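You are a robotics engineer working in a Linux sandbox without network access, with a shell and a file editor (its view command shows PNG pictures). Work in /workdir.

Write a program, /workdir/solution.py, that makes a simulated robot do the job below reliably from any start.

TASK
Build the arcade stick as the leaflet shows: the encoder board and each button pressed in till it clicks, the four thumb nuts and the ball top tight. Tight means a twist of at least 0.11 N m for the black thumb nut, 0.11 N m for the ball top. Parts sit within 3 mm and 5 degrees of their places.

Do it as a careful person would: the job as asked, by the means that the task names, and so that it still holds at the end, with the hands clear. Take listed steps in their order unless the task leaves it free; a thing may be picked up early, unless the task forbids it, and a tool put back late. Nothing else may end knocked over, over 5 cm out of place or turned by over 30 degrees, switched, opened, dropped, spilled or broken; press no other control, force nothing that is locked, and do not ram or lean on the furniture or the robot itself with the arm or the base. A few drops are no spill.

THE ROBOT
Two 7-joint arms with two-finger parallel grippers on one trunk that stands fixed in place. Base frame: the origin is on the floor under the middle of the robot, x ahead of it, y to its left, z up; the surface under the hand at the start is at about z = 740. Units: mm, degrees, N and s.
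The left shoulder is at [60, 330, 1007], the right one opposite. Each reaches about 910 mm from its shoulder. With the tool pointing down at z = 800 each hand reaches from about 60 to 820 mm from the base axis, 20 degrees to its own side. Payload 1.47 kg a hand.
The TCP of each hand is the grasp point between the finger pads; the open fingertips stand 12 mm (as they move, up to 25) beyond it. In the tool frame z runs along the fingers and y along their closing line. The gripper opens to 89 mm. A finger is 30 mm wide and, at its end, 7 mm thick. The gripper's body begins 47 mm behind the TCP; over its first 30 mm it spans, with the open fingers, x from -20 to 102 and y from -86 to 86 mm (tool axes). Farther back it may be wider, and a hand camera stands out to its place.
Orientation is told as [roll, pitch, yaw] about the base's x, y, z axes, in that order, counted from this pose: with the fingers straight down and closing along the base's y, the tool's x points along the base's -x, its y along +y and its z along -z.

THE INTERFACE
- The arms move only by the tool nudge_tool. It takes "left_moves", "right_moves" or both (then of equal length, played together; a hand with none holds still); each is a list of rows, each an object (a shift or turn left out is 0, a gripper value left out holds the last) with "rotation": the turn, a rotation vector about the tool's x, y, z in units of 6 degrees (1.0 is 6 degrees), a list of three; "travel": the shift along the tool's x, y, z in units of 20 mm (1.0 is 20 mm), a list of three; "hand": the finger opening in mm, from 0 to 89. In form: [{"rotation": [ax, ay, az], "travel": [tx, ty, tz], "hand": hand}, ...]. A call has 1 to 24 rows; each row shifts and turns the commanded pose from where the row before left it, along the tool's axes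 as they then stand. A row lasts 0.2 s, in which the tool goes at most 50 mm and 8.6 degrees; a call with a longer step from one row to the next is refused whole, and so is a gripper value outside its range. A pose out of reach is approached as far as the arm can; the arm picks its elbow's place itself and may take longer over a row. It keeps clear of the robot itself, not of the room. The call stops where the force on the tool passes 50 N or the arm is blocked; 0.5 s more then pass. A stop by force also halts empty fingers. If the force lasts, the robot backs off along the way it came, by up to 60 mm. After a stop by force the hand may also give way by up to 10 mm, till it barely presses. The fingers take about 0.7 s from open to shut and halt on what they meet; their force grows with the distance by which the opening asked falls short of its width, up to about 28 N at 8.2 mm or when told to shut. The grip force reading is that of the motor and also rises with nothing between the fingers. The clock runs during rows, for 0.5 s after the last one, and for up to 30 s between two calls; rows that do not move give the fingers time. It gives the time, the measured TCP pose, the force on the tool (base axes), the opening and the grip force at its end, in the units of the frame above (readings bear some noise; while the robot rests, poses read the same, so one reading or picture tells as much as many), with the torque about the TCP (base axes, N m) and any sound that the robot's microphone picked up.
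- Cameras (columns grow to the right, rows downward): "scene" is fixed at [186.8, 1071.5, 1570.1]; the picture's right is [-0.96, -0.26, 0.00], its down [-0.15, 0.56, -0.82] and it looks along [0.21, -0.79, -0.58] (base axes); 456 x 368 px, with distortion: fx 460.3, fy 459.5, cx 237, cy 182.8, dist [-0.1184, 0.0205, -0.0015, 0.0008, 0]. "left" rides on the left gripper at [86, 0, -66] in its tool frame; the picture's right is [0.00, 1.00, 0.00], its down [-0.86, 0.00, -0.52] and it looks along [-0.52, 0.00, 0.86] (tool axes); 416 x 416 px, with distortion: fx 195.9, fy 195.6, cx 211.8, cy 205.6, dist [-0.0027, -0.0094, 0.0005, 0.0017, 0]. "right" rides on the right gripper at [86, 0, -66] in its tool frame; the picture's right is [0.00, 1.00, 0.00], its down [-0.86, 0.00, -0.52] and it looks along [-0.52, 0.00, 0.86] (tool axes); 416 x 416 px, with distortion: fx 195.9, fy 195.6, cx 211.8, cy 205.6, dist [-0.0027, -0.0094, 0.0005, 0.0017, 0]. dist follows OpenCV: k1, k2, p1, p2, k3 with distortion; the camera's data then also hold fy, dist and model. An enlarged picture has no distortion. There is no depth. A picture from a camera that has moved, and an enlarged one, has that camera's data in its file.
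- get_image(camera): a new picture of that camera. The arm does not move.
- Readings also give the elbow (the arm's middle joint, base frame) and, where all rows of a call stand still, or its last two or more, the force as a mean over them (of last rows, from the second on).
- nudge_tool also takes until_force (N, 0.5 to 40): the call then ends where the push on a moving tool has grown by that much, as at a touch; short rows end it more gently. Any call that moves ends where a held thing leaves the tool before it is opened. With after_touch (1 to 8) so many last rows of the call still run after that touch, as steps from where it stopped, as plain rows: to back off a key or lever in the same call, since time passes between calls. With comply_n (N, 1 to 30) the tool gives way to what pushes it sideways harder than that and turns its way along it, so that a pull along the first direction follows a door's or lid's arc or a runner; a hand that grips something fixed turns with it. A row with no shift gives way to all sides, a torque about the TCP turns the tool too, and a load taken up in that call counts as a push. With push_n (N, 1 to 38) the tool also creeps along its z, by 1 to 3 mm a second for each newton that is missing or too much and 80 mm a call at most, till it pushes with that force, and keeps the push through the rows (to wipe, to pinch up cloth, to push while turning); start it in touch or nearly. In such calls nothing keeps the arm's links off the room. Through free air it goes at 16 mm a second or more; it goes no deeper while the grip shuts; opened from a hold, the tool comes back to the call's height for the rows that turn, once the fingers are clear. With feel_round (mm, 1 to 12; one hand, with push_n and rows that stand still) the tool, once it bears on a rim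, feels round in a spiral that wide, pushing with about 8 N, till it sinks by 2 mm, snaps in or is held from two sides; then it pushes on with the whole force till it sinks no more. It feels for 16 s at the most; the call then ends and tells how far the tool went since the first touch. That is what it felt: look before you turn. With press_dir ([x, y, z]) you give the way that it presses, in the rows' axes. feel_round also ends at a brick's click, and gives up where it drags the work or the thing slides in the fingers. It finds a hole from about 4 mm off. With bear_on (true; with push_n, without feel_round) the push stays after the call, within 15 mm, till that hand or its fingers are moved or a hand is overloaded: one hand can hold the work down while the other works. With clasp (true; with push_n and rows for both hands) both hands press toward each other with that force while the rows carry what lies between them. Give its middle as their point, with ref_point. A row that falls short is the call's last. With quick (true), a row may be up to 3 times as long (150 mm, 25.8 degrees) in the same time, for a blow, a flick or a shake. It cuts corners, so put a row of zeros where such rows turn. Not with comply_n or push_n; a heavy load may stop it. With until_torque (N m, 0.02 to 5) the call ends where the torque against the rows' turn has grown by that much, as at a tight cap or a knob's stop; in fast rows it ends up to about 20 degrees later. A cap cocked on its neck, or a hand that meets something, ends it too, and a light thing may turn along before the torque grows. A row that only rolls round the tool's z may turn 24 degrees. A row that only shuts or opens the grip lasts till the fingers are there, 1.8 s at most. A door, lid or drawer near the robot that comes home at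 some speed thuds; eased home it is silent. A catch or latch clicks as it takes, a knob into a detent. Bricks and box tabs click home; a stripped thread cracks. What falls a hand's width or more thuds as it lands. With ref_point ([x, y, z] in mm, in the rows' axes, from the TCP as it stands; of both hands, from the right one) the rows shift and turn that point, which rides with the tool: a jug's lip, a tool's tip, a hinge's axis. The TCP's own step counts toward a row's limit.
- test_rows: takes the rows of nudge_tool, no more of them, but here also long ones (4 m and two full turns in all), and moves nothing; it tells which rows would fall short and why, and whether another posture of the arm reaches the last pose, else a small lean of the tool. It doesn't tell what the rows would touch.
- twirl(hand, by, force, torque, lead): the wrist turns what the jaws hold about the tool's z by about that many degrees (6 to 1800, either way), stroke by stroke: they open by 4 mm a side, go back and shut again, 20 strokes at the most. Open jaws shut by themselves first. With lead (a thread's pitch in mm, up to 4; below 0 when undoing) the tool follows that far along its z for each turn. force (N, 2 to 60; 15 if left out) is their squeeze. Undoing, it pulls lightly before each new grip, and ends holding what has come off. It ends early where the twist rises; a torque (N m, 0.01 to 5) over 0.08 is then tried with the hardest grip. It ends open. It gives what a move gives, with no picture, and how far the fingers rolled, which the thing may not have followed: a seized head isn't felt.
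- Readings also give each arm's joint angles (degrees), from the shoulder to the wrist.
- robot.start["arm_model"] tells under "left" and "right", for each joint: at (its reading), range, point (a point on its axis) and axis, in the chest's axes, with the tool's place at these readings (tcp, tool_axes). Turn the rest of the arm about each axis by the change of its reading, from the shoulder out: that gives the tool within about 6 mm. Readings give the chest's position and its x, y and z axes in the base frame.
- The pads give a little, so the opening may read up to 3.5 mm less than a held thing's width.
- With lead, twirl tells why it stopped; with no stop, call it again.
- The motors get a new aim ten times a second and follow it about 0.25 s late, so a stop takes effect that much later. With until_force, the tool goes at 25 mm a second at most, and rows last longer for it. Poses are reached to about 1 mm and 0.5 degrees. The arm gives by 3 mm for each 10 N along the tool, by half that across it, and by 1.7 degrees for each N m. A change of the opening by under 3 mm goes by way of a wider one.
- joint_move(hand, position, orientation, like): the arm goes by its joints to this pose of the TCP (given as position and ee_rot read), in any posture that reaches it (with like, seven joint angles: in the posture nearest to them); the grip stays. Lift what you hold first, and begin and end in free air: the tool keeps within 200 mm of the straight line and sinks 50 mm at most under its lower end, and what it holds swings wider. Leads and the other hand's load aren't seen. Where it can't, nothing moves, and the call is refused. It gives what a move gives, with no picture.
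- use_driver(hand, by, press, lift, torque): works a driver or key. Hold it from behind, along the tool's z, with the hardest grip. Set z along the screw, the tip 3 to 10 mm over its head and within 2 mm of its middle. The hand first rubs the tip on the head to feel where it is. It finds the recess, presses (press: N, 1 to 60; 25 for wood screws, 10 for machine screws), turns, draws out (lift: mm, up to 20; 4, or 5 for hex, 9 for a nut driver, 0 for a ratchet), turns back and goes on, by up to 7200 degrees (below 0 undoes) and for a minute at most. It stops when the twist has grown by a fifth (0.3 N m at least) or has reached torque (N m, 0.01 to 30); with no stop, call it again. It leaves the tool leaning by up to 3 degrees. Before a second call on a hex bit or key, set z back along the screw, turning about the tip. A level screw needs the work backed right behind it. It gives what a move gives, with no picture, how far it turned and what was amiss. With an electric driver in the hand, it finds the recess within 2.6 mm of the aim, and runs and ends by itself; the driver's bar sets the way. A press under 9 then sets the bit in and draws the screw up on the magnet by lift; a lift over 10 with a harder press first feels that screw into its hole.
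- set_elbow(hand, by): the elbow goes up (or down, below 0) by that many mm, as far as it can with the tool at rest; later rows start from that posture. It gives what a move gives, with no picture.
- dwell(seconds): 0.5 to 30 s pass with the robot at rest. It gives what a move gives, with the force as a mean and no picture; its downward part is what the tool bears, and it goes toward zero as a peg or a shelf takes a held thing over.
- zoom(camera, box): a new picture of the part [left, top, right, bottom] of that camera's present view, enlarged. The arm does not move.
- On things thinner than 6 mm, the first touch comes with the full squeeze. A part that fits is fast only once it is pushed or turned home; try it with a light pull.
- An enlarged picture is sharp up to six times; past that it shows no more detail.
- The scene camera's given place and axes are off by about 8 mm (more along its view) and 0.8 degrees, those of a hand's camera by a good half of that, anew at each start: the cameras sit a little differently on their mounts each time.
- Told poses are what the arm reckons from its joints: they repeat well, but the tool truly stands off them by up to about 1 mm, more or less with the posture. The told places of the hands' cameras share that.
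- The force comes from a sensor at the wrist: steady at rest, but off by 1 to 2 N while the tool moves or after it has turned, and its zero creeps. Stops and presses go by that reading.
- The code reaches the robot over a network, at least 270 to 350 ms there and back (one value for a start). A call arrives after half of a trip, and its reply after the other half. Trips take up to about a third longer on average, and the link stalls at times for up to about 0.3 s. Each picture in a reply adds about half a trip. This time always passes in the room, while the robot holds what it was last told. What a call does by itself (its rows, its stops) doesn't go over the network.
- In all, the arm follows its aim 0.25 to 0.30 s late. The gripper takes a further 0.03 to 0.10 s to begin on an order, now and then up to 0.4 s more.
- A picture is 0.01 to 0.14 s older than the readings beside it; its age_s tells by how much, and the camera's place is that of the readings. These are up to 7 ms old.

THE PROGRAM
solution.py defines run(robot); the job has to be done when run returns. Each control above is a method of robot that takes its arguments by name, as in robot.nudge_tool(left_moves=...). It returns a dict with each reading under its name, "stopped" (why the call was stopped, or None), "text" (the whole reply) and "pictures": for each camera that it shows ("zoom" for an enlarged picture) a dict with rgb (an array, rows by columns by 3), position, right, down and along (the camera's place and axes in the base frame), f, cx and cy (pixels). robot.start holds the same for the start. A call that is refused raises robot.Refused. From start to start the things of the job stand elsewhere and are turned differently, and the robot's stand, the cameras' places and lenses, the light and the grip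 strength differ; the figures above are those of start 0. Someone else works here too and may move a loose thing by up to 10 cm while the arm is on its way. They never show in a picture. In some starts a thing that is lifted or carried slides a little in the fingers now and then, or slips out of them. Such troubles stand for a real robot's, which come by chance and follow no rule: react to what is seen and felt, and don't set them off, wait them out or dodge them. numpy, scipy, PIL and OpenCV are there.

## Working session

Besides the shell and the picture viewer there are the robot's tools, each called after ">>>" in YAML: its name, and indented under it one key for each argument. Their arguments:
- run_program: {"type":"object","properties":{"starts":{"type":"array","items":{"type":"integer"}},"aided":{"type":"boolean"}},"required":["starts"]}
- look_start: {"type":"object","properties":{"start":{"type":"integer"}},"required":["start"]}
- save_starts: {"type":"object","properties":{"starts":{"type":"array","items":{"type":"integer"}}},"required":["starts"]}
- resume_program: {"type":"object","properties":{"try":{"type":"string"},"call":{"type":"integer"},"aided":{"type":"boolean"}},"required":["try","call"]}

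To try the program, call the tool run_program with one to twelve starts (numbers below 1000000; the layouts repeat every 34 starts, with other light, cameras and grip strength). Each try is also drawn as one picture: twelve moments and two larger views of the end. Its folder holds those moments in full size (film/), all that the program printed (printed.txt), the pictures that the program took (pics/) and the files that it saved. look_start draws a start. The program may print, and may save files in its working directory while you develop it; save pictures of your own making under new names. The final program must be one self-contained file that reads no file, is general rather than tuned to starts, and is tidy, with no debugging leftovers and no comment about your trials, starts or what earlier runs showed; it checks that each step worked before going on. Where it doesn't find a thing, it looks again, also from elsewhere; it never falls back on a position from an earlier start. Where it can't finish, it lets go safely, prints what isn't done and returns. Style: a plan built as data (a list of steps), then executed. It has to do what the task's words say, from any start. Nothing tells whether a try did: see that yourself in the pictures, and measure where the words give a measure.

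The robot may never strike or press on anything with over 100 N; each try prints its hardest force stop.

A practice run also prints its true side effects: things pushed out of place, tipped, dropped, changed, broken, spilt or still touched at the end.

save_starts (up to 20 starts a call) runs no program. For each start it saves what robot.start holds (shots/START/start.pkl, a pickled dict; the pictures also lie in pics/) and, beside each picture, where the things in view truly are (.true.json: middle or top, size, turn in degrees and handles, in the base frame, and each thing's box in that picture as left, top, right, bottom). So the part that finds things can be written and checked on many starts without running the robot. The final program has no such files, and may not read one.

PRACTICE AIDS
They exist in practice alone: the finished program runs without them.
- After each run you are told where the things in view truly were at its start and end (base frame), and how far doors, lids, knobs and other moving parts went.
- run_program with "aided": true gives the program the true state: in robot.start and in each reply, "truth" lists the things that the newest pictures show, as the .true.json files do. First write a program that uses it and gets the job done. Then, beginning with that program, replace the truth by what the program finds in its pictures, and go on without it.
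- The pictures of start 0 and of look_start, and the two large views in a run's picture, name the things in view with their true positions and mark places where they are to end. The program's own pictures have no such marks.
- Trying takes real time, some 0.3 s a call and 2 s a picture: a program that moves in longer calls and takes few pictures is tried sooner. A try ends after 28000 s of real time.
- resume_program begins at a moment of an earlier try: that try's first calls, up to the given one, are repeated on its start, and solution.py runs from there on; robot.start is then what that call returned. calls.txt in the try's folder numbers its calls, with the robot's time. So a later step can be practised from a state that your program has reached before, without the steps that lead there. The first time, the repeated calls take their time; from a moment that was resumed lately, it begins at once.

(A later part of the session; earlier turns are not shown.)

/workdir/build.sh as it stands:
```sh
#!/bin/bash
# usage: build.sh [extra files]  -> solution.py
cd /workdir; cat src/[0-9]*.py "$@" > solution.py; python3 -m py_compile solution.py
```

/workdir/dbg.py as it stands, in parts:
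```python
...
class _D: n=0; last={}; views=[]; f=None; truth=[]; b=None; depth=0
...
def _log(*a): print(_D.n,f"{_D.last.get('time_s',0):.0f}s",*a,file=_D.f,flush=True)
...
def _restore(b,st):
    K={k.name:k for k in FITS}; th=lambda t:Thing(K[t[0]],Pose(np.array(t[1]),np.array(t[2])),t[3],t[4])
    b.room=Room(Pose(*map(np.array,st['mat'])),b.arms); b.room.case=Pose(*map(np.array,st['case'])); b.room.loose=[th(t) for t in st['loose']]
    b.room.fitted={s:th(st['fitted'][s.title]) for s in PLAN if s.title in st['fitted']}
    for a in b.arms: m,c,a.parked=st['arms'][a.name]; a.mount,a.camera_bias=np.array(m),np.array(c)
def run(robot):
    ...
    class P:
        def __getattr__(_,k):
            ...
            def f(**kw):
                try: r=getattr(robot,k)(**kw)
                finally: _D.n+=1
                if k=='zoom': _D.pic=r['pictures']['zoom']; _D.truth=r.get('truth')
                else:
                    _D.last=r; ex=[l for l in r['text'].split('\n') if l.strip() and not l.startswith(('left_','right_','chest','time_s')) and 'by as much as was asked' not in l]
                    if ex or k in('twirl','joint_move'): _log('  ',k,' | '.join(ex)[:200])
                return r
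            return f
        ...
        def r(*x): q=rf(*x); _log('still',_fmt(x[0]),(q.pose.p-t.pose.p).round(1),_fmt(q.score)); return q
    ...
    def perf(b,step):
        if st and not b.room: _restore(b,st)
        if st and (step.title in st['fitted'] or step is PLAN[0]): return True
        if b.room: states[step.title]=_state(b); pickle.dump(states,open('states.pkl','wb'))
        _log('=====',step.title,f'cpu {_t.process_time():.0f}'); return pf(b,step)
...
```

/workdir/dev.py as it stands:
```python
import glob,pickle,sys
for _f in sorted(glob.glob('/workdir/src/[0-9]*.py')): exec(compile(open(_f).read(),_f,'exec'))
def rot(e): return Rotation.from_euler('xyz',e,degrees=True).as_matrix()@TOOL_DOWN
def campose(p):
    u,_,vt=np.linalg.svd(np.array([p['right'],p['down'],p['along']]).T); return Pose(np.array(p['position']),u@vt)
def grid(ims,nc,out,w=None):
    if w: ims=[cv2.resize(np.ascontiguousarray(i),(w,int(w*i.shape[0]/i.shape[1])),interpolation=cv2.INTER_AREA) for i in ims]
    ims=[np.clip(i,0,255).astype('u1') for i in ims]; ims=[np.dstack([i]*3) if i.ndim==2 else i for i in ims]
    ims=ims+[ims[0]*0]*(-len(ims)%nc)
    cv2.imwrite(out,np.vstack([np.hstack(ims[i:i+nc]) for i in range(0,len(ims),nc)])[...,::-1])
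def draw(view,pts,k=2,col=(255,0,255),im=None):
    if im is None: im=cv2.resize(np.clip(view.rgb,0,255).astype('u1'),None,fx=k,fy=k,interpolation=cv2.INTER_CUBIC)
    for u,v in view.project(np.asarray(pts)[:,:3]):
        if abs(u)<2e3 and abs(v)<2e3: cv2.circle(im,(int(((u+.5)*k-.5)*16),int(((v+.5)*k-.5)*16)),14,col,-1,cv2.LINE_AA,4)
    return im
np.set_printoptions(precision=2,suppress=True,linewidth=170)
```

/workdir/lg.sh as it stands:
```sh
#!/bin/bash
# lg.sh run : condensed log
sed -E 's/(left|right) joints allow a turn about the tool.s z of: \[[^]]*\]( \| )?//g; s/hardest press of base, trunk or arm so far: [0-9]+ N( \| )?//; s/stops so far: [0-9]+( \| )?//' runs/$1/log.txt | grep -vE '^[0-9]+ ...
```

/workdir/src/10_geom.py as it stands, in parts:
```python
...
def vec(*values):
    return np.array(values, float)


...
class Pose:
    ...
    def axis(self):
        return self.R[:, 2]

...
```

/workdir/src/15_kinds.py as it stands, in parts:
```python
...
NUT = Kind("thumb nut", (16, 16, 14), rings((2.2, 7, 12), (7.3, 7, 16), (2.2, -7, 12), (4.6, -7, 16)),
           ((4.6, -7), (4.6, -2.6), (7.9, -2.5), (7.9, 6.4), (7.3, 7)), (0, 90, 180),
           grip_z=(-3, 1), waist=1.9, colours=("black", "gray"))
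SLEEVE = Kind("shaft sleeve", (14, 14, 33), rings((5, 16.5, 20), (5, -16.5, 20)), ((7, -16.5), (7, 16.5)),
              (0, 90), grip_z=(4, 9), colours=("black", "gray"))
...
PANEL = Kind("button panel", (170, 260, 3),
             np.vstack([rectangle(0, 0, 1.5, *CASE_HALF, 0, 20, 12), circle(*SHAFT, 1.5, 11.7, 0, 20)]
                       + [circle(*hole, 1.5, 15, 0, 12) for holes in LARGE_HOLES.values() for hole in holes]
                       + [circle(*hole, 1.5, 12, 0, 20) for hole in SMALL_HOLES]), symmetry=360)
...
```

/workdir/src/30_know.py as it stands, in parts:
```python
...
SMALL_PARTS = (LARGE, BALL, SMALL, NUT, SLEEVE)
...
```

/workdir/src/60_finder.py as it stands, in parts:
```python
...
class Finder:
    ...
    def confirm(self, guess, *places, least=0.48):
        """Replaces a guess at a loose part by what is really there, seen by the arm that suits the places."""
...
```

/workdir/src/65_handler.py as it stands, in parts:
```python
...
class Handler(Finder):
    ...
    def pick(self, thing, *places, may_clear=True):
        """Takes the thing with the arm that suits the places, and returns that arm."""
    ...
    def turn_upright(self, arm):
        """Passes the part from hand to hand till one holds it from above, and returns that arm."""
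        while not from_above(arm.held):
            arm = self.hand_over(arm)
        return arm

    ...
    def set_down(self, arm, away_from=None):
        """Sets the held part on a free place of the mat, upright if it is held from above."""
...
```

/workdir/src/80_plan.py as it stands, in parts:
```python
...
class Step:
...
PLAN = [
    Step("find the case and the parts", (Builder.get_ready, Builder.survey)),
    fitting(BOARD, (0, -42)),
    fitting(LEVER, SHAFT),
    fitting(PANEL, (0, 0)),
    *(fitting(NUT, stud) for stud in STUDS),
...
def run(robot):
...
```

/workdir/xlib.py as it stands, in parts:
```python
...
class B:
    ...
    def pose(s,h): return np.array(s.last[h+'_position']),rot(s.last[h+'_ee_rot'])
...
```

```bash
cd /workdir; python3 - <<'E'
s=open('dbg.py').read()
s=s.replace("""not l.startswith(('left_','right_','chest','time_s')) and""","""not l.startswith(('left_','right_','chest','time_s','left joints allow','right joints allow','stops so far','hardest press')) and""")
s=s.replace("""                    if ex or k in('twirl','joint_move'): _log('  ',k,' | '.join(ex)[:200])
""","""                    if ex or k=='twirl': _log('  ',k,' | '.join(ex)[:260],f"j3={r[kw['hand']+'_joint angles'][2]}" if k=='twirl' else '')
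                    if _D.b and _D.b.room:
                        g=[(vec(*r[a.name+'_elbow'][:2])-a.chain.corner).min() for a in _D.b.arms]
                        if min(g)<90: _log('   ELBOW',k,g)
""")
s=s.replace("""                try: r=getattr(robot,k)(**kw)
""","""                try: r=getattr(robot,k)(**kw)
                except robot.Refused as e: _log('   REFUSED',k,str(e)[:60],np.round(kw.get('position',0)),np.round(kw.get('orientation',0))); raise
""")
s=s.replace("""        if st and not b.room: _restore(b,st)""","""        _D.b=b
        if st and not b.room: _restore(b,st)""")
open('dbg.py','w').write(s)
E
cat > x_flip.py <<'E'

def _flips(b,step):
    for g in sorted([t for t in b.room.loose if t.kind in SMALL_PARTS and t.score>.5 and t.pose.axis[2]<.9],key=lambda t:t.pose.p[1]):
        if g in b.room.loose:
            t=b.confirm(g)
            if t and t.pose.axis[2]<.8: b.set_down(b.turn_upright(b.pick(t))); b.confirm(b.room.loose[-1])
def _nuts(b,step):
    for g in sorted([t for t in b.room.loose if t.kind in (NUT,SLEEVE) and t.score>.42 and t.pose.p[0]<300 and t.pose.p[1]>200],key=doubt):
        if g in b.room.loose and (g.score<1 or g.pose.axis[2]<.8):
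            t=b.confirm(g)
            if t and t.pose.axis[2]<.8: b.set_down(b.turn_upright(b.pick(t))); b.confirm(b.room.loose[-1])
ATTEMPTS=3
PLAN[:]=PLAN[:4]+[Step('flips',(_nuts,_flips)),PLAN[4],PLAN[8],*PLAN[-4:]]
_pf0=perform
def perform(b,s): return _pf0(b,s) or s.kind not in (PANEL,) and s is not PLAN[0]
E
./build.sh dbg.py x_flip.py
```

```text
(no output)
```

>>> run_program:
  starts: [5,21,26,28,13,17,27,1]
  aided: true

```text
start 5: the program ran to its end; ended at 1407 s after 576 calls; force stops 0; side effects: none; picture: runs/019_start5/film.png
truly, at the start (base frame, mm): lever unit middle [529.0, -130.0, 797.0], turned -166.0 degrees; button panel middle [408.0, 395.0, 774.0], turned 0.0 degrees; shaft sleeve middle [325.0, 163.0, 767.0], turned -85.0 degrees; dust washer middle [286.0, -5.0, 764.0], turned -90.0 degrees; encoder board middle [608.0, -182.0, 749.0], turned 80.0 degrees; black thumb nut middle [416.0, 284.0, 758.0], turned 65.0 degrees; black thumb nut middle [203.0, 333.0, 747.0], turned -158.0 degrees; black thumb nut middle [315.0, 295.0, 758.0], turned 52.0 degrees; black thumb nut middle [239.0, -70.0, 758.0], turned 127.0 degrees; large button middle [560.0, 47.0, 764.0], turned 61.0 degrees; large button middle [601.0, -288.0, 753.0], turned 26.0 degrees; large button middle [265.0, 93.0, 764.0], turned -23.0 degrees; large button middle [478.0, -212.0, 764.0], turned 179.0 degrees; large button middle [412.0, -269.0, 764.0], turned 36.0 degrees; large button middle [319.0, -203.0, 764.0], turned 17.0 degrees; large button middle [208.0, -229.0, 755.0], turned 127.0 degrees
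truly, at the end (base frame, mm): lever unit middle [429.0, 183.0, 802.0], turned -179.0 degrees; button panel middle [433.0, 105.0, 807.0], turned -90.0 degrees; shaft sleeve middle [429.0, 183.0, 821.0], turned -89.0 degrees; dust washer middle [429.0, 183.0, 810.0], turned -95.0 degrees; encoder board middle [433.0, 63.0, 767.0], turned 90.0 degrees; black thumb nut middle [416.0, 284.0, 758.0], turned 65.0 degrees; black thumb nut middle [360.0, 223.0, 816.0], turned -153.0 degrees; black thumb nut middle [315.0, 295.0, 758.0], turned 52.0 degrees; black thumb nut middle [239.0, -70.0, 758.0], turned 127.0 degrees; large button middle [560.0, 47.0, 764.0], turned 61.0 degrees; large button middle [394.0, 119.0, 804.0], turned 27.0 degrees; large button middle [265.0, 93.0, 764.0], turned -23.0 degrees; large button middle [478.0, -212.0, 764.0], turned 179.0 degrees; large button middle [412.0, -269.0, 764.0], turned 36.0 degrees; large button middle [319.0, -203.0, 764.0], turned 17.0 degrees; large button middle [208.0, -229.0, 755.0], turned 127.0 degrees

start 21: the program ran to its end; ended at 1133 s after 458 calls; force stops 0; side effects: none; picture: runs/019_start21/film.png
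truly, at the start (base frame, mm): lever unit middle [524.0, -122.0, 797.0], turned 10.0 degrees; button panel middle [408.0, 395.0, 774.0], turned 0.0 degrees; shaft sleeve middle [369.0, -50.0, 767.0], turned -28.0 degrees; dust washer middle [286.0, -5.0, 764.0], turned -90.0 degrees; encoder board middle [342.0, -220.0, 759.0], turned -24.0 degrees; black thumb nut middle [222.0, 304.0, 748.0], turned -86.0 degrees; black thumb nut middle [253.0, 242.0, 758.0], turned -49.0 degrees; black thumb nut middle [343.0, -135.0, 758.0], turned 38.0 degrees; black thumb nut middle [223.0, 57.0, 747.0], turned -54.0 degrees; large button middle [452.0, -67.0, 764.0], turned -86.0 degrees; large button middle [391.0, -95.0, 764.0], turned -101.0 degrees; large button middle [621.0, -268.0, 753.0], turned 104.0 degrees; large button middle [383.0, -328.0, 753.0], turned -15.0 degrees; large button middle [251.0, -243.0, 764.0], turned -17.0 degrees; large button middle [560.0, -27.0, 764.0], turned -10.0 degrees; large button middle [614.0, -181.0, 753.0], turned -126.0 degrees
truly, at the end (base frame, mm): lever unit middle [429.0, 183.0, 802.0], turned 1.0 degrees; button panel middle [433.0, 105.0, 807.0], turned -90.0 degrees; shaft sleeve middle [429.0, 183.0, 821.0], turned -27.0 degrees; dust washer middle [429.0, 183.0, 810.0], turned -89.0 degrees; encoder board middle [433.0, 63.0, 767.0], turned -90.0 degrees; black thumb nut middle [222.0, 304.0, 748.0], turned -86.0 degrees; black thumb nut middle [360.0, 223.0, 816.0], turned -73.0 degrees; black thumb nut middle [343.0, -135.0, 758.0], turned 38.0 degrees; black thumb nut middle [223.0, 57.0, 747.0], turned -54.0 degrees; large button middle [452.0, -67.0, 764.0], turned -86.0 degrees; large button middle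 [394.0, 118.0, 804.0], turned -93.0 degrees; large button middle [621.0, -268.0, 753.0], turned 104.0 degrees; large button middle [383.0, -328.0, 753.0], turned -15.0 degrees; large button middle [251.0, -243.0, 764.0], turned -17.0 degrees; large button middle [560.0, -27.0, 764.0], turned -10.0 degrees; large button middle [614.0, -181.0, 753.0], turned -126.0 degrees

start 26: the program ran to its end; ended at 1289 s after 439 calls; force stops 0; side effects: none; picture: runs/019_start26/film.png
truly, at the start (base frame, mm): lever unit middle [551.0, -161.0, 797.0], turned 24.0 degrees; button panel middle [408.0, 395.0, 774.0], turned 0.0 degrees; shaft sleeve middle [252.0, 109.0, 767.0], turned 28.0 degrees; dust washer middle [286.0, -5.0, 764.0], turned -90.0 degrees; encoder board middle [449.0, -299.0, 754.0], turned -62.0 degrees; black thumb nut middle [251.0, 68.0, 758.0], turned -133.0 degrees; black thumb nut middle [203.0, 314.0, 748.0], turned -66.0 degrees; black thumb nut middle [546.0, 132.0, 758.0], turned -66.0 degrees; black thumb nut middle [483.0, 267.0, 758.0], turned -91.0 degrees; large button middle [421.0, -85.0, 764.0], turned -114.0 degrees; large button middle [516.0, -330.0, 753.0], turned 179.0 degrees; large button middle [440.0, -156.0, 764.0], turned -93.0 degrees; large button middle [624.0, -163.0, 753.0], turned 98.0 degrees; large button middle [311.0, -121.0, 764.0], turned 30.0 degrees; large button middle [272.0, -62.0, 764.0], turned -163.0 degrees; large button middle [361.0, -298.0, 764.0], turned 117.0 degrees
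truly, at the end (base frame, mm): lever unit middle [428.0, 184.0, 802.0], turned 1.0 degrees; button panel middle [432.0, 106.0, 807.0], turned -90.0 degrees; shaft sleeve middle [429.0, 184.0, 821.0], turned 31.0 degrees; dust washer middle [429.0, 184.0, 810.0], turned -90.0 degrees; encoder board middle [433.0, 64.0, 767.0], turned -90.0 degrees; black thumb nut middle [251.0, 68.0, 758.0], turned -133.0 degrees; black thumb nut middle [359.0, 224.0, 816.0], turned 116.0 degrees; black thumb nut middle [546.0, 132.0, 758.0], turned -66.0 degrees; black thumb nut middle [483.0, 267.0, 758.0], turned -91.0 degrees; large button middle [421.0, -85.0, 764.0], turned -114.0 degrees; large button middle [393.0, 120.0, 804.0], turned 178.0 degrees; large button middle [440.0, -156.0, 764.0], turned -93.0 degrees; large button middle [624.0, -163.0, 753.0], turned 98.0 degrees; large button middle [311.0, -121.0, 764.0], turned 30.0 degrees; large button middle [272.0, -62.0, 764.0], turned -163.0 degrees; large button middle [361.0, -298.0, 764.0], turned 117.0 degrees

start 28: the program ran to its end; ended at 1412 s after 557 calls; force stops 0; side effects: none; picture: runs/019_start28/film.png
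truly, at the start (base frame, mm): lever unit middle [510.0, -159.0, 797.0], turned 87.0 degrees; button panel middle [408.0, 395.0, 774.0], turned 0.0 degrees; shaft sleeve middle [220.0, 70.0, 747.0], turned 91.0 degrees; dust washer middle [286.0, -5.0, 764.0], turned -90.0 degrees; encoder board middle [594.0, -303.0, 750.0], turned -141.0 degrees; black thumb nut middle [223.0, 312.0, 747.0], turned -83.0 degrees; black thumb nut middle [387.0, 286.0, 758.0], turned -120.0 degrees; black thumb nut middle [558.0, 204.0, 758.0], turned 78.0 degrees; black thumb nut middle [288.0, -109.0, 758.0], turned -105.0 degrees; large button middle [376.0, -124.0, 764.0], turned -67.0 degrees; large button middle [594.0, -139.0, 753.0], turned 20.0 degrees; large button middle [328.0, -264.0, 764.0], turned 5.0 degrees; large button middle [339.0, -210.0, 764.0], turned -99.0 degrees; large button middle [508.0, -352.0, 753.0], turned -36.0 degrees; large button middle [249.0, 211.0, 764.0], turned 106.0 degrees; large button middle [449.0, -136.0, 764.0], turned -162.0 degrees
truly, at the end (base frame, mm): lever unit middle [427.0, 186.0, 802.0], turned 89.0 degrees; button panel middle [428.0, 108.0, 807.0], turned -92.0 degrees; shaft sleeve middle [427.0, 186.0, 821.0], turned 138.0 degrees; dust washer middle [428.0, -214.0, 752.0], turned -107.0 degrees; encoder board middle [427.0, 66.0, 767.0], turned -92.0 degrees; black thumb nut middle [360.0, 229.0, 816.0], turned -51.0 degrees; black thumb nut middle [387.0, 286.0, 758.0], turned -120.0 degrees; black thumb nut middle [558.0, 204.0, 758.0], turned 78.0 degrees; black thumb nut middle [288.0, -109.0, 758.0], turned -105.0 degrees; large button middle [376.0, -124.0, 764.0], turned -67.0 degrees; large button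 middle [390.0, 123.0, 804.0], turned 17.0 degrees; large button middle [328.0, -264.0, 764.0], turned 5.0 degrees; large button middle [339.0, -210.0, 764.0], turned -99.0 degrees; large button middle [508.0, -352.0, 753.0], turned -36.0 degrees; large button middle [249.0, 211.0, 764.0], turned 106.0 degrees; large button middle [449.0, -136.0, 764.0], turned -162.0 degrees

start 13: the program ran to its end; ended at 682 s after 314 calls; force stops 0; side effects: none; picture: runs/019_start13/film.png
truly, at the start (base frame, mm): lever unit middle [527.0, -18.0, 797.0], turned 81.0 degrees; button panel middle [408.0, 445.0, 774.0], turned 0.0 degrees; shaft sleeve middle [321.0, 337.0, 767.0], turned -1.0 degrees; dust washer middle [286.0, 45.0, 764.0], turned -90.0 degrees; encoder board middle [264.0, -44.0, 759.0], turned 86.0 degrees; black thumb nut middle [223.0, 69.0, 747.0], turned -35.0 degrees; black thumb nut middle [294.0, 94.0, 758.0], turned -179.0 degrees; black thumb nut middle [245.0, 409.0, 758.0], turned -36.0 degrees; black thumb nut middle [315.0, 199.0, 758.0], turned -139.0 degrees; large button middle [323.0, -22.0, 764.0], turned 60.0 degrees; large button middle [254.0, -241.0, 764.0], turned 91.0 degrees; large button middle [601.0, -193.0, 755.0], turned -55.0 degrees; large button middle [459.0, -141.0, 764.0], turned -116.0 degrees; large button middle [522.0, -126.0, 764.0], turned 83.0 degrees; large button middle [399.0, -130.0, 764.0], turned -144.0 degrees; large button middle [600.0, -113.0, 753.0], turned 59.0 degrees
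truly, at the end (base frame, mm): lever unit middle [428.0, 234.0, 802.0], turned 90.0 degrees; button panel middle [408.0, 440.0, 774.0], turned 0.0 degrees; shaft sleeve middle [321.0, 337.0, 767.0], turned -1.0 degrees; dust washer middle [286.0, 45.0, 764.0], turned -90.0 degrees; encoder board middle [433.0, 113.0, 767.0], turned 90.0 degrees; black thumb nut middle [223.0, 69.0, 747.0], turned -35.0 degrees; black thumb nut middle [294.0, 94.0, 758.0], turned -179.0 degrees; black thumb nut middle [245.0, 409.0, 758.0], turned -36.0 degrees; black thumb nut middle [315.0, 199.0, 758.0], turned -139.0 degrees; large button middle [323.0, -22.0, 764.0], turned 60.0 degrees; large button middle [254.0, -241.0, 764.0], turned 91.0 degrees; large button middle [601.0, -193.0, 755.0], turned -55.0 degrees; large button middle [459.0, -141.0, 764.0], turned -116.0 degrees; large button middle [522.0, -126.0, 764.0], turned 83.0 degrees; large button middle [399.0, -130.0, 764.0], turned -144.0 degrees; large button middle [600.0, -113.0, 753.0], turned 59.0 degrees

start 17: the program ran to its end; ended at 1600 s after 755 calls; force stops 0; side effects: none; picture: runs/019_start17/film.png
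truly, at the start (base frame, mm): lever unit middle [614.0, -261.0, 786.0], turned 6.0 degrees; button panel middle [408.0, 395.0, 774.0], turned 0.0 degrees; shaft sleeve middle [335.0, -195.0, 767.0], turned -65.0 degrees; dust washer middle [286.0, -5.0, 764.0], turned -90.0 degrees; encoder board middle [520.0, -111.0, 759.0], turned 96.0 degrees; black thumb nut middle [201.0, 11.0, 747.0], turned -13.0 degrees; black thumb nut middle [451.0, -102.0, 758.0], turned 83.0 degrees; black thumb nut middle [271.0, 297.0, 758.0], turned 52.0 degrees; black thumb nut middle [406.0, 269.0, 758.0], turned 157.0 degrees; large button middle [416.0, -260.0, 764.0], turned -115.0 degrees; large button middle [538.0, -286.0, 764.0], turned -139.0 degrees; large button middle [329.0, -296.0, 764.0], turned 108.0 degrees; large button middle [334.0, -85.0, 764.0], turned -31.0 degrees; large button middle [269.0, -223.0, 764.0], turned 88.0 degrees; large button middle [551.0, -23.0, 764.0], turned -13.0 degrees; large button middle [249.0, -106.0, 764.0], turned -177.0 degrees
truly, at the end (base frame, mm): lever unit middle [429.0, 184.0, 802.0], turned 0.0 degrees; button panel middle [434.0, 105.0, 807.0], turned -90.0 degrees; shaft sleeve middle [428.0, 184.0, 821.0], turned -61.0 degrees; dust washer middle [428.0, 183.0, 810.0], turned -90.0 degrees; encoder board middle [433.0, 63.0, 767.0], turned 90.0 degrees; black thumb nut middle [201.0, 11.0, 747.0], turned -13.0 degrees; black thumb nut middle [451.0, -102.0, 758.0], turned 83.0 degrees; black thumb nut middle [360.0, 223.0, 816.0], turned 64.0 degrees; black thumb nut middle [406.0, 269.0, 758.0], turned 157.0 degrees; large button middle [395.0, 119.0, 804.0], turned -115.0 degrees; large button middle [538.0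, -286.0, 764.0], turned -139.0 degrees; large button middle [329.0, -296.0, 764.0], turned 108.0 degrees; large button middle [334.0, -85.0, 764.0], turned -31.0 degrees; large button middle [269.0, -223.0, 764.0], turned 88.0 degrees; large button middle [551.0, -23.0, 764.0], turned -13.0 degrees; large button middle [249.0, -106.0, 764.0], turned -177.0 degrees

start 27: the program ran to its end; ended at 1124 s after 447 calls; force stops 0; side effects: none; picture: runs/019_start27/film.png
truly, at the start (base frame, mm): lever unit middle [583.0, -200.0, 797.0], turned -90.0 degrees; button panel middle [458.0, 295.0, 774.0], turned 0.0 degrees; shaft sleeve middle [608.0, -69.0, 767.0], turned -3.0 degrees; dust washer middle [336.0, -105.0, 764.0], turned -90.0 degrees; encoder board middle [683.0, -257.0, 749.0], turned 156.0 degrees; black thumb nut middle [433.0, 197.0, 758.0], turned 166.0 degrees; black thumb nut middle [272.0, 212.0, 747.0], turned -164.0 degrees; black thumb nut middle [308.0, 12.0, 758.0], turned -87.0 degrees; black thumb nut middle [311.0, 158.0, 758.0], turned 134.0 degrees; large button middle [318.0, -174.0, 764.0], turned -164.0 degrees; large button middle [654.0, -385.0, 755.0], turned 94.0 degrees; large button middle [514.0, -339.0, 764.0], turned 3.0 degrees; large button middle [450.0, -324.0, 764.0], turned -11.0 degrees; large button middle [501.0, -424.0, 753.0], turned -96.0 degrees; large button middle [391.0, -230.0, 764.0], turned -34.0 degrees; large button middle [560.0, -279.0, 764.0], turned -157.0 degrees
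truly, at the end (base frame, mm): lever unit middle [479.0, 83.0, 802.0], turned -89.0 degrees; button panel middle [483.0, 5.0, 807.0], turned -90.0 degrees; shaft sleeve middle [387.0, -20.0, 758.0], turned 14.0 degrees; dust washer middle [479.0, 83.0, 810.0], turned -89.0 degrees; encoder board middle [483.0, -37.0, 767.0], turned 90.0 degrees; black thumb nut middle [433.0, 197.0, 758.0], turned 166.0 degrees; black thumb nut middle [410.0, 123.0, 816.0], turned -153.0 degrees; black thumb nut middle [308.0, 12.0, 758.0], turned -87.0 degrees; black thumb nut middle [311.0, 158.0, 758.0], turned 134.0 degrees; large button middle [444.0, 19.0, 804.0], turned -162.0 degrees; large button middle [654.0, -385.0, 755.0], turned 94.0 degrees; large button middle [514.0, -339.0, 764.0], turned 3.0 degrees; large button middle [450.0, -324.0, 764.0], turned -11.0 degrees; large button middle [501.0, -424.0, 753.0], turned -96.0 degrees; large button middle [391.0, -230.0, 764.0], turned -34.0 degrees; large button middle [560.0, -279.0, 764.0], turned -157.0 degrees

start 1: the program ran to its end; ended at 1370 s after 498 calls; force stops 0; side effects: stick white1 on the floor; picture: runs/019_start1/film.png
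truly, at the start (base frame, mm): lever unit middle [527.0, -146.0, 797.0], turned -161.0 degrees; button panel middle [458.0, 345.0, 774.0], turned 0.0 degrees; shaft sleeve middle [526.0, 227.0, 767.0], turned -7.0 degrees; dust washer middle [336.0, -55.0, 764.0], turned -90.0 degrees; encoder board middle [609.0, -333.0, 753.0], turned -126.0 degrees; black thumb nut middle [279.0, 277.0, 747.0], turned 163.0 degrees; black thumb nut middle [368.0, 27.0, 758.0], turned 77.0 degrees; black thumb nut middle [314.0, 51.0, 758.0], turned 88.0 degrees; black thumb nut middle [325.0, -134.0, 758.0], turned 131.0 degrees; large button middle [609.0, -28.0, 764.0], turned 14.0 degrees; large button middle [388.0, -258.0, 764.0], turned -94.0 degrees; large button middle [626.0, -213.0, 764.0], turned 163.0 degrees; large button middle [534.0, -227.0, 764.0], turned -16.0 degrees; large button middle [454.0, -379.0, 753.0], turned -35.0 degrees; large button middle [429.0, -315.0, 764.0], turned 127.0 degrees; large button middle [261.0, -229.0, 755.0], turned 122.0 degrees
truly, at the end (base frame, mm): lever unit middle [479.0, 133.0, 802.0], turned -179.0 degrees; button panel middle [484.0, 55.0, 807.0], turned -90.0 degrees; shaft sleeve middle [479.0, 133.0, 821.0], turned -5.0 degrees; dust washer middle [478.0, 133.0, 810.0], turned -91.0 degrees; encoder board middle [483.0, 13.0, 767.0], turned -90.0 degrees; black thumb nut middle [410.0, 173.0, 816.0], turned 138.0 degrees; black thumb nut middle [368.0, 27.0, 758.0], turned 77.0 degrees; black thumb nut middle [314.0, 51.0, 758.0], turned 88.0 degrees; black thumb nut middle [325.0, -134.0, 758.0], turned 131.0 degrees; large button middle [609.0, -28.0, 764.0], turned 14.0 degrees; large button middle [445.0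, 69.0, 804.0], turned -64.0 degrees; large button middle [626.0, -213.0, 764.0], turned 163.0 degrees; large button middle [534.0, -227.0, 764.0], turned -16.0 degrees; large button middle [454.0, -379.0, 753.0], turned -35.0 degrees; large button middle [429.0, -315.0, 764.0], turned 127.0 degrees; large button middle [261.0, -229.0, 755.0], turned 122.0 degrees
```

```bash
cd /workdir
./lg.sh 019_start5 170 | grep -vE '> (scan|take)'
```

```text
0 0s ===== find the case and the parts cpu 0
3 4s find_case  -> [432.8 100.6 806. ]y0.0t0  
19 37s feel L [349.5 134.3 821.4]y-76.6t0 -> 8.69  at [-0.1  0.2  8.7] F[-0.3  0.   0.3] j3=2
19 37s probe L [349.5 134.3 805. ] 8 8 -> 0.69  
19 37s calibrate L -> [432.5 104.3 805.7]y-0.1t0  
37 73s feel R [350.3  75.2 821.7]y4.1t0 -> 9.37  at [0.  0.4 9.4] F[-0.1  0.2  0.4] j3=2
37 73s probe R [350.3  75.2 805.4] 8 8 -> 1.37  
37 73s calibrate R -> [433.1 105.6 806.7]y0.3t0  
53 134s ===== fit the encoder board at (0, -42) cpu 46
58 153s inspect R <blue encoder [ 608.4 -180.9  746.7] t8 0.65> -> <gray encoder [ 607.9 -181.2  749.3] t5 0.82> TRUE[board [-0.1  0.8  0.3] t5] 
58 153s best_grasp R <gray encoder [ 607.9 -181.2  749.3] t5 1.00> .. () -> G([ 610.  -181.4  774.7]y-99.9t5 c1.6 gap3.9 o55)  
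61 163s feel R [ 611.9 -181.7  797.6]y-99.9t5 -> -0.20  at [ 0.2  0.2 -0.2] F[ 0.2 -0.2 -0.2] j3=2
62 163s still (v62) [ 0.  -0.8  0. ] 0.78
64 167s feel R [ 610.  -181.4  774.7]y-99.9t5 -> 0.50  at [-0.2  0.3  0.5] F[-0.1 -0.1  0.4] j3=2
70 176s in_fingers v70 <gray encoder [433.   63.  791.8] t0 1.00> -> <gray encoder [432.9  62.6 792.1] t1 0.75> TRUE[board [-0.1  0.6  1.1] t0] 
74 184s feel R [432.9  63.  791.4]y-90.0t0 -> 4.84  at [0.1 0.4 4.8] F[0.3 1.2 0. ] j3=2
77 188s feel R [432.3  63.5 791.4]y-90.0t0 -> 5.54  at [0.4 0.1 5.5] F[1.4 1.  0. ] j3=2
80 193s feel R [433.   62.  791.4]y-90.0t0 -> 7.14  at [-0.   0.1  7.1] F[0.2 0.6 0.5] j3=2
83 198s    nudge_tool heard: snap 
84 200s feel R [433.6  63.9 791.4]y-90.0t0 -> 2.44  at [-0.6 -0.3  2.4] F[-0.4  0.3  0.2] j3=2
94 214s inspect R <gray encoder [432.9  62.9 766.9] t0 1.00> -> <black encoder [433.1  63.3 767.1] t1 0.61> TRUE[board [0.1 0.3 0.1] t0] 
96 217s > move_case [433.2 105.8 806.2]y0.3t0
96 217s ===== fit the lever unit at (-4, 78) cpu 49
100 224s inspect R < lever [ 529.2 -129.6  797.2] t0 0.82> -> <white lever [ 528.9 -129.6  797.2] t0 0.64> TRUE[unit [-0.1  0.4  0.2] t0] 
100 224s best_grasp R <white lever [ 528.9 -129.6  797.2] t0 1.00> .. () -> G([ 528.9 -129.6  807.9]y-76.0t0 c0.2 gap19.7 o63)  
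103 230s feel R [ 528.9 -129.6  837.9]y-76.0t0 -> -0.48  at [-0.  -1.1 -0.5] F[-0.2 -0.2  0.1] j3=0
104 230s still (v104) [ 0.8 -0.9  0. ] 0.61
106 235s feel R [ 528.9 -129.6  807.9]y-76.0t0 -> 0.82  at [0.4 0.2 0.8] F[0.2 0.1 0. ] j3=0
112 246s in_fingers v112 <white lever [428.8 184.3 837. ] t0 1.00> -> <white lever [428.9 183.8 837.6] t1 0.57> TRUE[unit [-0.1 -0.2  1.6] t0] 
116 256s feel R [428.9 183.8 810.9]y-89.7t0 -> 3.40  at [-0.2 -0.3  3.4] F[0.4 0.1 0.3] j3=3
123 264s inspect R <white lever [428.9 183.7 802.2] t0 1.00> -> <white lever [428.6 183.  801.2] t0 0.60> TRUE[unit [-0.4  0.  -0.8] t0] 
125 268s > move_case [433.1 105.6 806.2]y0.4t0
125 268s ===== fit the button panel at (0, 0) cpu 50
130 276s inspect L < button [407.7 394.2 774.7] t0 0.72> -> < button [407.6 394.2 774.4] t0 0.82> TRUE[panel [-0.4 -0.8  0.4] t0] 
136 290s feel L [403.2 473.9 824.7]y179.9t18 -> -0.59  at [ 0.3  0.  -0.6] F[0.  0.  0.1] j3=-2
138 294s feel R [403.  314.8 825.2]y-0.0t18 -> 0.30  at [ 0.5 -1.   0.3] F[0.2 0.4 0.3] j3=4
140 294s sight [407.6 394.2 774.4]y89.9t0 -> < button [407.6 395.5 776. ] t0 0.45> TRUE[panel [-0.4  0.5  2. ] t0] 
142 300s feel L [403.2 473.9 794.7]y179.9t18 -> 0.31  at [ 0.1 -0.2  0.3] F[ 0.1  0.1 -0.2] j3=-2
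144 304s feel R [403.  314.8 795.2]y-0.0t18 -> 0.70  at [0.3 0.3 0.7] F[ 0.1 -0.2 -0.3] j3=4
145 307s move [407.6 394.2 774.4]y89.9t0 -3.00 1 -> True  
146 309s move [407.6 394.2 784.4]y89.9t0 -3.00 2 -> True  
148 309s sight [407.6 394.2 784.4]y89.9t0 -> < button [407.7 394.  784.2] t1 0.40> TRUE[panel [-0.3 -0.   1.2] t1] 
149 313s    nudge_tool stopped in row 11 (right hand): the held thing left the tool; the commanded pose is now the measured one 
149 313s move [407.6 394.2 869.7]y89.9t0 -3.00 8 -> False  
150 319s move [407.6 394.2 774.4]y89.9t0 -3.00 4 -> True  
151 322s move [407.6 394.2 774.9]y89.9t0 7.00 1 -> True  
156 332s !! fit the button panel at (0, 0): the hands were stopped with the panel: stopped in row 11 (right hand): the held thing left the tool; the commanded pose is now
156 332s > recover 
162 339s inspect L < button [407.6 394.2 774.4] t0 1.00> -> < button [408.2 392.7 774.1] t0 0.79> TRUE[panel [ 0.2 -1.3  0.1] t0] 
167 353s feel L [404.1 472.3 824.4]y179.7t18 -> -0.39  at [-0.2 -0.5 -0.4] F[-0.3 -0.2  0.2] j3=-2
169 358s feel R [403.3 313.2 824.8]y-0.3t18 -> -0.40  at [-0.3 -0.  -0.4] F[-0.1  0.2  0.3] j3=4
171 358s sight [408.2 392.7 774.1]y89.7t0 -> < button [407.8 394.2 776.1] t0 0.42> TRUE[panel [-0.2  0.2  2.1] t0] 
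173 363s feel L [404.1 472.3 794.4]y179.7t18 -> 0.71  at [-0.2  0.   0.7] F[ 0.2  0.4 -0.1] j3=-1
175 367s feel R [403.3 313.2 794.8]y-0.3t18 -> 0.60  at [ 0.4 -0.1  0.6] F[ 0.1  0.2 -0.2] j3=4
176 370s move [408.2 392.7 774.1]y89.7t0 -3.00 1 -> True  
177 372s move [408.2 392.7 784.1]y89.7t0 -3.00 2 -> True  
179 372s sight [408.2 392.7 784.1]y89.7t0 -> < button [408.1 393.  783.5] t1 0.41> TRUE[panel [0.1 1.  1.5] t1] 
180 376s move [408.2 392.7 869.7]y89.7t0 -3.00 8 -> True  
182 385s move [433.1 105.6 869.7]y0.4t0 -3.00 8 -> True  
184 385s sight [433.1 105.6 869.7]y0.4t0 -> < button [432.6 106.6 867.9] t1 0.40> TRUE[panel [-0.4 -0.4 -0.1] t1] 
185 387s move [433.6 104.6 869.7]y0.2t1 -3.00 2 -> True  
186 389s move [433.6 104.6 831.5]y0.2t1 -3.00 5 -> True  
188 389s sight [433.6 104.6 831.5]y0.2t1 -> < button [433.  106.1 830.3] t0 0.45> TRUE[panel [0.  0.1 0.3] t1] 
189 391s move [433.7 104.1 831.5]y0.4t1 -3.00 2 -> True  
190 393s move [433.7 104.1 823. ]y0.4t1 -3.00 2 -> True  
191 397s move [433.7 104.1 814.5]y0.4t1 -3.00 0.70 -> True  
192 400s move [433.7 104.1 815. ]y0.4t1 7.00 1 -> True  
202 420s feel L [382.5 200.3 830.6]y90.5t0 -> 2.50  at [-0.1 -0.6  2.5] F[0.2 0.2 0.4] j3=0
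202 420s probe L [382.5 200.3 809.2] 13 3 -> -0.50  
207 432s feel L [483.8   5.9 830.6]y90.5t0 -> 2.50  at [ 0.4 -0.5  2.5] F[-0.1  0.5  0.6] j3=1
207 432s probe L [483.8   5.9 809.2] 13 3 -> -0.50  
211 437s > move_case [433.  104.5 806.2]y-0.0t0
211 437s ===== flips cpu 53
212 440s    REFUSED joint_move it found no way there; nothing moved [204. 263. 886.] [  0.  13. -90.]
220 455s inspect R <black thumb [203.7 332.5 747.2] t180 0.44> -> <black thumb [202.9 333.3 747.2] t180 0.60> TRUE[nut [-0.1  0.3  0.2] t180] 
220 455s best_grasp R <black thumb [202.9 333.3 747.2] t180 1.00> .. () -> G([202.9 333.3 771.7]y-180.0t0 c0.1 gap3.1 o27)  
222 462s feel R [202.9 333.3 791.7]y-180.0t0 -> 0.29  at [-0.1  0.   0.3] F[0.1 0.2 0.3] j3=6
223 462s still (v223) [-1.2  0.1  0. ] 0.65
225 466s feel R [202.9 333.3 771.7]y-180.0t0 -> 0.39  at [-0.1  0.2  0.4] F[-0.1 -0.1 -0.1] j3=6
227 469s > hand_over R
230 476s in_fingers v230 <black thumb [ 460.2   -0.1 1010.6] t90 1.00> -> <black thumb [ 460.1   -0.2 1011.6] t90 0.64> TRUE[nut [0.1 0.8 1.6] t90] 
235 488s feel L [ 460.4   28.1 1010.6]y89.6t90 -> 0.55  at [-0.2  0.6 -0.4] F[-0.1 -0.4  0. ] j3=9
238 493s !! flips: the fingers did not close on the thumb nut
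238 493s > recover 
239 494s > set_down R
242 506s feel R [ 408.1 -167.1  797.3]y-180.0t0 -> -0.04  at [-0.9  0.  -0. ] F[-0.1  0.1  0.3] j3=0
244 510s feel R [ 408.1 -167.1  775.3]y-180.0t0 -> 9.26  at [-0.2  0.3  9.3] F[0.  0.  0.1] j3=0
251 519s inspect R <blue large [ 603.3 -289.2  753.2] t180 0.71> -> <blue large [ 601.6 -287.9  753.2] t0 0.69> TRUE[button [0.6 0.1 0.2] t0] 
255 526s inspect R <black thumb [ 408.1 -166.8  759.5] t180 1.00> -> <black thumb [ 411.3 -167.2  758.2] t180 0.63> TRUE[nut [ 0.3 -0.2  0.2] t180] 
255 526s best_grasp R <black thumb [ 411.3 -167.2  758.2] t180 1.00> .. () -> G([ 411.3 -167.2  782.7]y-180.0t0 c0.0 gap6.4 o27)  
257 532s feel R [ 411.3 -167.2  802.7]y-180.0t0 -> 0.89  at [-0.3 -0.6  0.9] F[-0.2 -0.2  0.1] j3=0
258 532s still (v258) [-0.6  0.1  0. ] 0.66
260 537s feel R [ 411.3 -167.2  782.7]y-180.0t0 -> 0.49  at [0.5 1.  0.5] F[-0.2  0.   0.1] j3=0
262 540s > hand_over R
265 545s in_fingers v265 <black thumb [ 460.     0.2 1010.4] t90 1.00> -> <black thumb [ 459.9    0.1 1011.4] t90 0.62> TRUE[nut [-0.1  1.1  1.4] t89] 
270 557s feel L [ 460.1   28.4 1010.4]y89.9t90 -> 0.15  at [0.2 0.2 1.2] F[ 0.1 -0.3  0. ] j3=8
274 564s > set_down L
276 572s feel L [ 311.7 -104.3  801. ]y60.0t0 -> -0.06  at [-0.1 -0.  -0.1] F[-0.1  0.  -0.1] j3=1
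278 577s feel L [ 311.7 -104.3  779. ]y60.0t0 -> 9.14  at [ 0.4 -0.1  9.1] F[-0.2  0.1  0. ] j3=1
284 584s inspect L <black thumb [ 312.6 -103.6  759.4] t0 1.00> -> <black thumb [ 312.8 -102.   758.2] t0 0.68> TRUE[nut [-1.2  1.   0.2] t0] 
288 588s inspect L <green large [ 256.  -160.   764.2] t180 0.58> -> <green large [ 256.4 -160.4  764.2] t0 0.75>  
292 594s inspect L <blue large [559.9  46.2 764.2] t180 0.91> -> <blue large [558.8  47.6 764.2] t0 0.73> TRUE[button [-1.2  0.6  0.2] t0] 
296 600s inspect L <red large [263.4  94.4 764.2] t180 0.67> -> <red large [264.5  93.3 764.2] t0 0.71> TRUE[button [-0.5  0.3  0.2] t0] 
298 604s inspect L <white small [617.1 183.3 753. ] t82 0.54> -> None  
302 610s inspect L <gray small [617.8 229.2 753. ] t82 0.52> -> None  
302 610s ===== fit the thumb nut at (-73, 118) cpu 58
306 615s inspect L <black thumb [ 312.8 -102.   758.2] t0 1.00> -> <black thumb [ 313.4 -102.3  758.2] t0 0.66> TRUE[nut [-0.6  0.7  0.2] t0] 
306 615s best_grasp L <black thumb [ 313.4 -102.3  758.2] t0 1.00> .. () -> G([ 313.4 -102.3  780.4]y60.0t0 c0.0 gap4.1 o27)  
308 622s feel L [ 313.4 -102.3  800.4]y60.0t0 -> -0.41  at [ 0.2 -0.5 -0.4] F[-0.1 -0.1  0.4] j3=5
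309 622s still (v309) [-0.6 -0.   0. ] 0.76
311 626s feel L [ 313.4 -102.3  780.4]y60.0t0 -> 0.89  at [0.2 0.1 0.9] F[0.1 0.2 0.2] j3=5
317 635s in_fingers v317 <black thumb [359.9 222.1 843.2] t0 1.00> -> <black thumb [359.7 221.4 843.4] t3 0.84> TRUE[nut [-1.3 -0.6  0.4] t0] 
321 642s feel L [359.9 222.6 840.3]y165.0t0 -> 7.30  at [ 1.  -0.2  7.3] F[-0.5  0.3  0.2] j3=0
324 647s feel L [359.3 223.1 840.3]y165.0t0 -> 3.10  at [-0.4 -0.2  3.1] F[ 0.3 -0.4  0.1] j3=0
325 708s    twirl fingers rolled: 1110.0 | strokes: 7 j3=-61.9
326 776s    twirl fingers rolled: 1070.0 | strokes: 7 j3=-48.9
327 795s    twirl fingers rolled: 1.0 | strokes: 2 | stopped: the twist at the wrist rose to the torque asked for j3=-15.7
333 806s feel L [360.1 222.6 844.6]y130.2t0 -> 2.70  at [-0.5 -0.3  2.7] F[-0.5 -0.1  0.2] j3=-15
333 806s probe L [360.1 222.6 823.2] 9 3 -> -0.30  
337 811s > move_case [432.7 104.7 806.2]y-0.0t0
337 811s ===== fit the blue large button at (-39, 14) cpu 59
343 821s inspect R <blue large [ 601.6 -287.9  753.2] t0 1.00> -> <blue large [ 601.8 -288.1  753.2] t0 0.64> TRUE[button [ 0.8 -0.1  0.2] t0] 
343 821s best_grasp R <blue large [ 601.8 -288.1  753.2] t0 1.00> .. () -> G([ 601.8 -288.1  782. ]y-179.7t0 c0.1 gap10.9 o44)  
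345 827s feel R [ 601.8 -288.1  812. ]y-179.7t0 -> -0.77  at [-0.4  0.3 -0.8] F[-0.2  0.   0.1] j3=0
346 827s still (v346) [-0.5  0.1  0. ] 0.69
348 832s feel R [ 601.8 -288.1  782. ]y-179.7t0 -> 0.53  at [ 0.4 -0.5  0.5] F[0. 0. 0.] j3=0
354 840s in_fingers v354 <blue large [393.7 118.  840.7] t0 1.00> -> <blue large [393.2 118.  841.1] t1 0.84> TRUE[button [-0.8  0.   1.1] t0] 
357 846s feel R [394.4 118.6 842.1]y-179.9t0 -> -1.25  at [-0.1  0.7 -1.3] F[ 0.   0.4 -0.1] j3=1
364 860s feel R [393.7 118.7 838.2]y-179.9t0 -> 4.95  at [ 0.2 -0.1  5. ] F[-0.5 -0.2  0.7] j3=2
364 860s probe R [393.7 118.7 816.9] 15 3 -> 1.95  
365 861s    nudge_tool heard: snap 
368 864s > move_case [433.1 105.7 806.2]y0.4t0
368 864s ===== fit the small button at (62, 28) cpu 60
373 874s inspect L <white small [385.2 -90.  764.2] t0 0.88> -> <white small [384.  -90.3 764.2] t0 0.75>  
373 874s best_grasp L <white small [384.  -90.3 764.2] t0 1.00> .. () -> G([384.  -90.3 793.3]y-180.0t0 c0.0 gap8.7 o38)  
375 880s feel L [384.  -90.3 823.3]y-180.0t0 -> 0.52  at [0.2 0.1 0.5] F[-0.2 -0.1  0.1] j3=8
376 880s still (v376) [ 0.7 -0.6  0. ] 0.68
378 885s feel L [384.  -90.3 793.3]y-180.0t0 -> 0.42  at [-0.1 -0.1  0.4] F[-0.4  0.3  0. ] j3=7
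384 894s in_fingers v384 <white small [494.5 134.3 839.5] t0 1.00> -> <white small [494.9 133.5 839.2] t0 0.72>  
388 903s feel L [494.9 134.1 842.2]y-179.5t0 -> 5.35  at [-0.3 -0.3  5.4] F[ 0.2 -0.9  0.4] j3=-1
395 916s feel L [494.9 134.1 838.2]y-179.5t0 -> 3.95  at [0.3 0.3 4. ] F[-0.3  0.1  0.5] j3=-1
395 916s probe L [494.9 134.1 816.9] 15 3 -> 0.95  
396 918s    nudge_tool heard: snap 
400 922s > move_case [432.4 104.3 806.2]y0.0t0
400 922s ===== fit the shaft sleeve at (-4, 78) cpu 61
404 929s inspect L <black thumb [315.1 294.6 758.2] t0 0.69> -> <black thumb [314.6 295.1 758.2] t0 0.70> TRUE[nut [-0.4  0.1  0.2] t0] 
408 934s inspect L <black thumb [416.3 284.1 758.2] t0 0.61> -> <black thumb [415.2 283.4 758.2] t0 0.70> TRUE[nut [-0.8 -0.6  0.2] t0] 
411 941s inspect R <gray shaft [ 680.6 -124.7  747.2] t90 0.47> -> None  
426 980s inspect L <black shaft [324.6 164.2 767.7] t0 0.52> -> <black shaft [324.2 162.5 767.7] t0 0.41> TRUE[sleeve [-0.8 -0.5  0.7] t0] 
440 1012s inspect L <gray shaft [662.2 193.8 747.2] t90 0.49> -> None  
444 1018s inspect L <gray small [671.4   5.7 753. ] t82 0.56> -> None  
450 1029s inspect L <black thumb [237.7 -69.5 747.2] t0 0.78> -> None  
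468 1074s inspect L <gray small [654.3  39.4 753. ] t82 0.52> -> None  
472 1080s inspect L <gray small [506.1 531.1 753. ] t82 0.50> -> None  
474 1083s inspect L <black shaft [639.3 266.9 756.7] t0 0.41> -> None  
478 1088s inspect L <black thumb [316.2 151.3 759.1] t90 0.47> -> <black shaft [324.7 162.  767.7] t0 0.53> TRUE[sleeve [-0.3 -1.   0.7] t0] 
478 1088s best_grasp L <black shaft [324.7 162.  767.7] t0 1.00> .. () -> G([324.7 162.  801.9]y-175.0t0 c2.8 gap3.7 o25)  
481 1096s feel L [324.7 162.  831.9]y-175.0t0 -> -0.07  at [ 0.3 -0.2 -0.1] F[-0.4 -0.2  0. ] j3=1
482 1096s still (v482) [0.1 0.2 0. ] 0.33
484 1101s feel L [324.7 162.  801.9]y-175.0t0 -> 0.93  at [-0.2  0.3  0.9] F[-0.2  0.4 -0.1] j3=2
490 1109s in_fingers v490 <black shaft [427.9 182.  883.4] t0 1.00> -> <black shaft [427.8 181.6 883.5] t2 0.54> TRUE[sleeve [-0.2 -1.4 -0.5] t2] 
494 1117s feel L [428.3 182.2 854.5]y180.0t0 -> 34.50  at [ 0.  -0.5 34.5] F[0. 0. 0.] j3=-4
497 1121s feel L [427.7 182.7 854.5]y180.0t0 -> 34.50  at [ 0.  -0.1 34.5] F[-0.4 -0.1 -0.1] j3=-4
500 1125s feel L [428.4 181.3 854.5]y180.0t0 -> 34.60  at [-0.1  0.3 34.6] F[0.  0.3 0.1] j3=-4
503 1129s feel L [428.9 183.1 854.5]y180.0t0 -> 35.10  at [-0.9 -0.3 35.1] F[ 0.1 -0.2  0.1] j3=-4
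507 1139s feel L [427.1 182.  854.5]y180.0t0 -> 2.10  at [0.8 0.2 2.1] F[-0.1  0.1  0.3] j3=-4
513 1146s > move_case [432.6 104.4 806.2]y0.0t0
513 1146s ===== fit the dust washer at (-4, 78) cpu 101
517 1152s inspect L < dust [286.8  -4.5 764.7] t0 0.76> -> <black dust [285.1  -5.5 764.2] t0 0.75> TRUE[washer [-0.9 -0.5  0.2] t0] 
517 1152s best_grasp L <black dust [285.1  -5.5 764.2] t0 1.00> .. () -> G([285.1  -5.5 784.7]y165.0t0 c0.1 gap11.0 o53)  
519 1158s feel L [285.1  -5.5 792.7]y165.0t0 -> -0.41  at [ 0.8  0.6 -0.4] F[-0.2  0.2  0.4] j3=-7
520 1158s still (v520) [-0.7  0.4  0. ] 0.40
522 1161s feel L [285.1  -5.5 784.7]y165.0t0 -> -0.01  at [-0.2  0.4 -0. ] F[ 0.1 -0.2  0.4] j3=-6
528 1170s in_fingers v528 <black dust [428.5 182.7 867.7] t0 1.00> -> <black dust [428.6 182.  867.5] t1 0.66> TRUE[washer [-0.4 -1.   0.5] t1] 
532 1178s feel L [428.4 182.4 834.4]y165.1t0 -> 25.40  at [ 1.3 -0.2 25.4] F[-0.1 -0.1  0.3] j3=0
534 1184s feel L [427.9 182.9 834.4]y165.1t0 -> -0.30  at [-0.9  0.3 -0.3] F[ 0.4 -0.3  0.1] j3=0
541 1192s inspect L <black dust [428.6 182.4 810.2] t0 1.00> -> <black dust [426.6 182.  810.2] t0 0.75> TRUE[unit [-2.4 -1.   8.2] t0] TRUE[sleeve [ -1.4  -1.  -10.8] t0
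543 1194s > move_case [433.  104.3 806.2]y0.0t0
543 1194s ===== fit the ball top at (-4, 78) cpu 102
547 1200s inspect L <red ball [457.4 -85.  768.5] t0 0.72> -> <red ball [455.7 -84.4 768.5] t0 0.74>  
547 1200s best_grasp L <red ball [455.7 -84.4 768.5] t0 1.00> .. () -> G([455.7 -84.4 784.1]y118.2t0 c0.2 gap9.4 o46)  
549 1206s feel L [455.7 -84.4 814.1]y118.2t0 -> -0.73  at [ 0.  -0.1 -0.7] F[0.4 0.2 0.4] j3=8
550 1206s still (v550) [ 0.7 -0.5  0. ] 0.69
552 1211s feel L [455.7 -84.4 784.1]y118.2t0 -> 0.27  at [-0.1 -0.4  0.3] F[ 0.1 -0.1 -0.3] j3=7
558 1221s in_fingers v558 <red ball [429.  183.5 883.4] t0 1.00> -> <red ball [429.5 182.9 882.8] t0 0.94>  
562 1228s feel L [429.4 182.1 875.5]y164.9t0 -> 3.56  at [-0.2  0.1  3.6] F[-0.6 -0.2  0.1] j3=-3
563 1293s    twirl fingers rolled: 1060.0 | strokes: 7 j3=-2.2
564 1355s    twirl fingers rolled: 900.0 | strokes: 6 j3=0.1
565 1389s    twirl fingers rolled: 183.0 | strokes: 4 | stopped: the twist at the wrist rose to the torque asked for j3=10.0
571 1399s feel L [429.  182.3 896. ]y164.4t0 -> 0.75  at [-0.1  0.1  0.8] F[0.2 0.  0.3] j3=10
571 1399s probe L [429.  182.3 874.6] 9 3 -> -2.25  
574 1402s > move_case [432.4 104.2 806.2]y-0.0t0
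574 1402s > recover 
576 1407s !! the arcade stick is built
576 1407s end cpu 103
```

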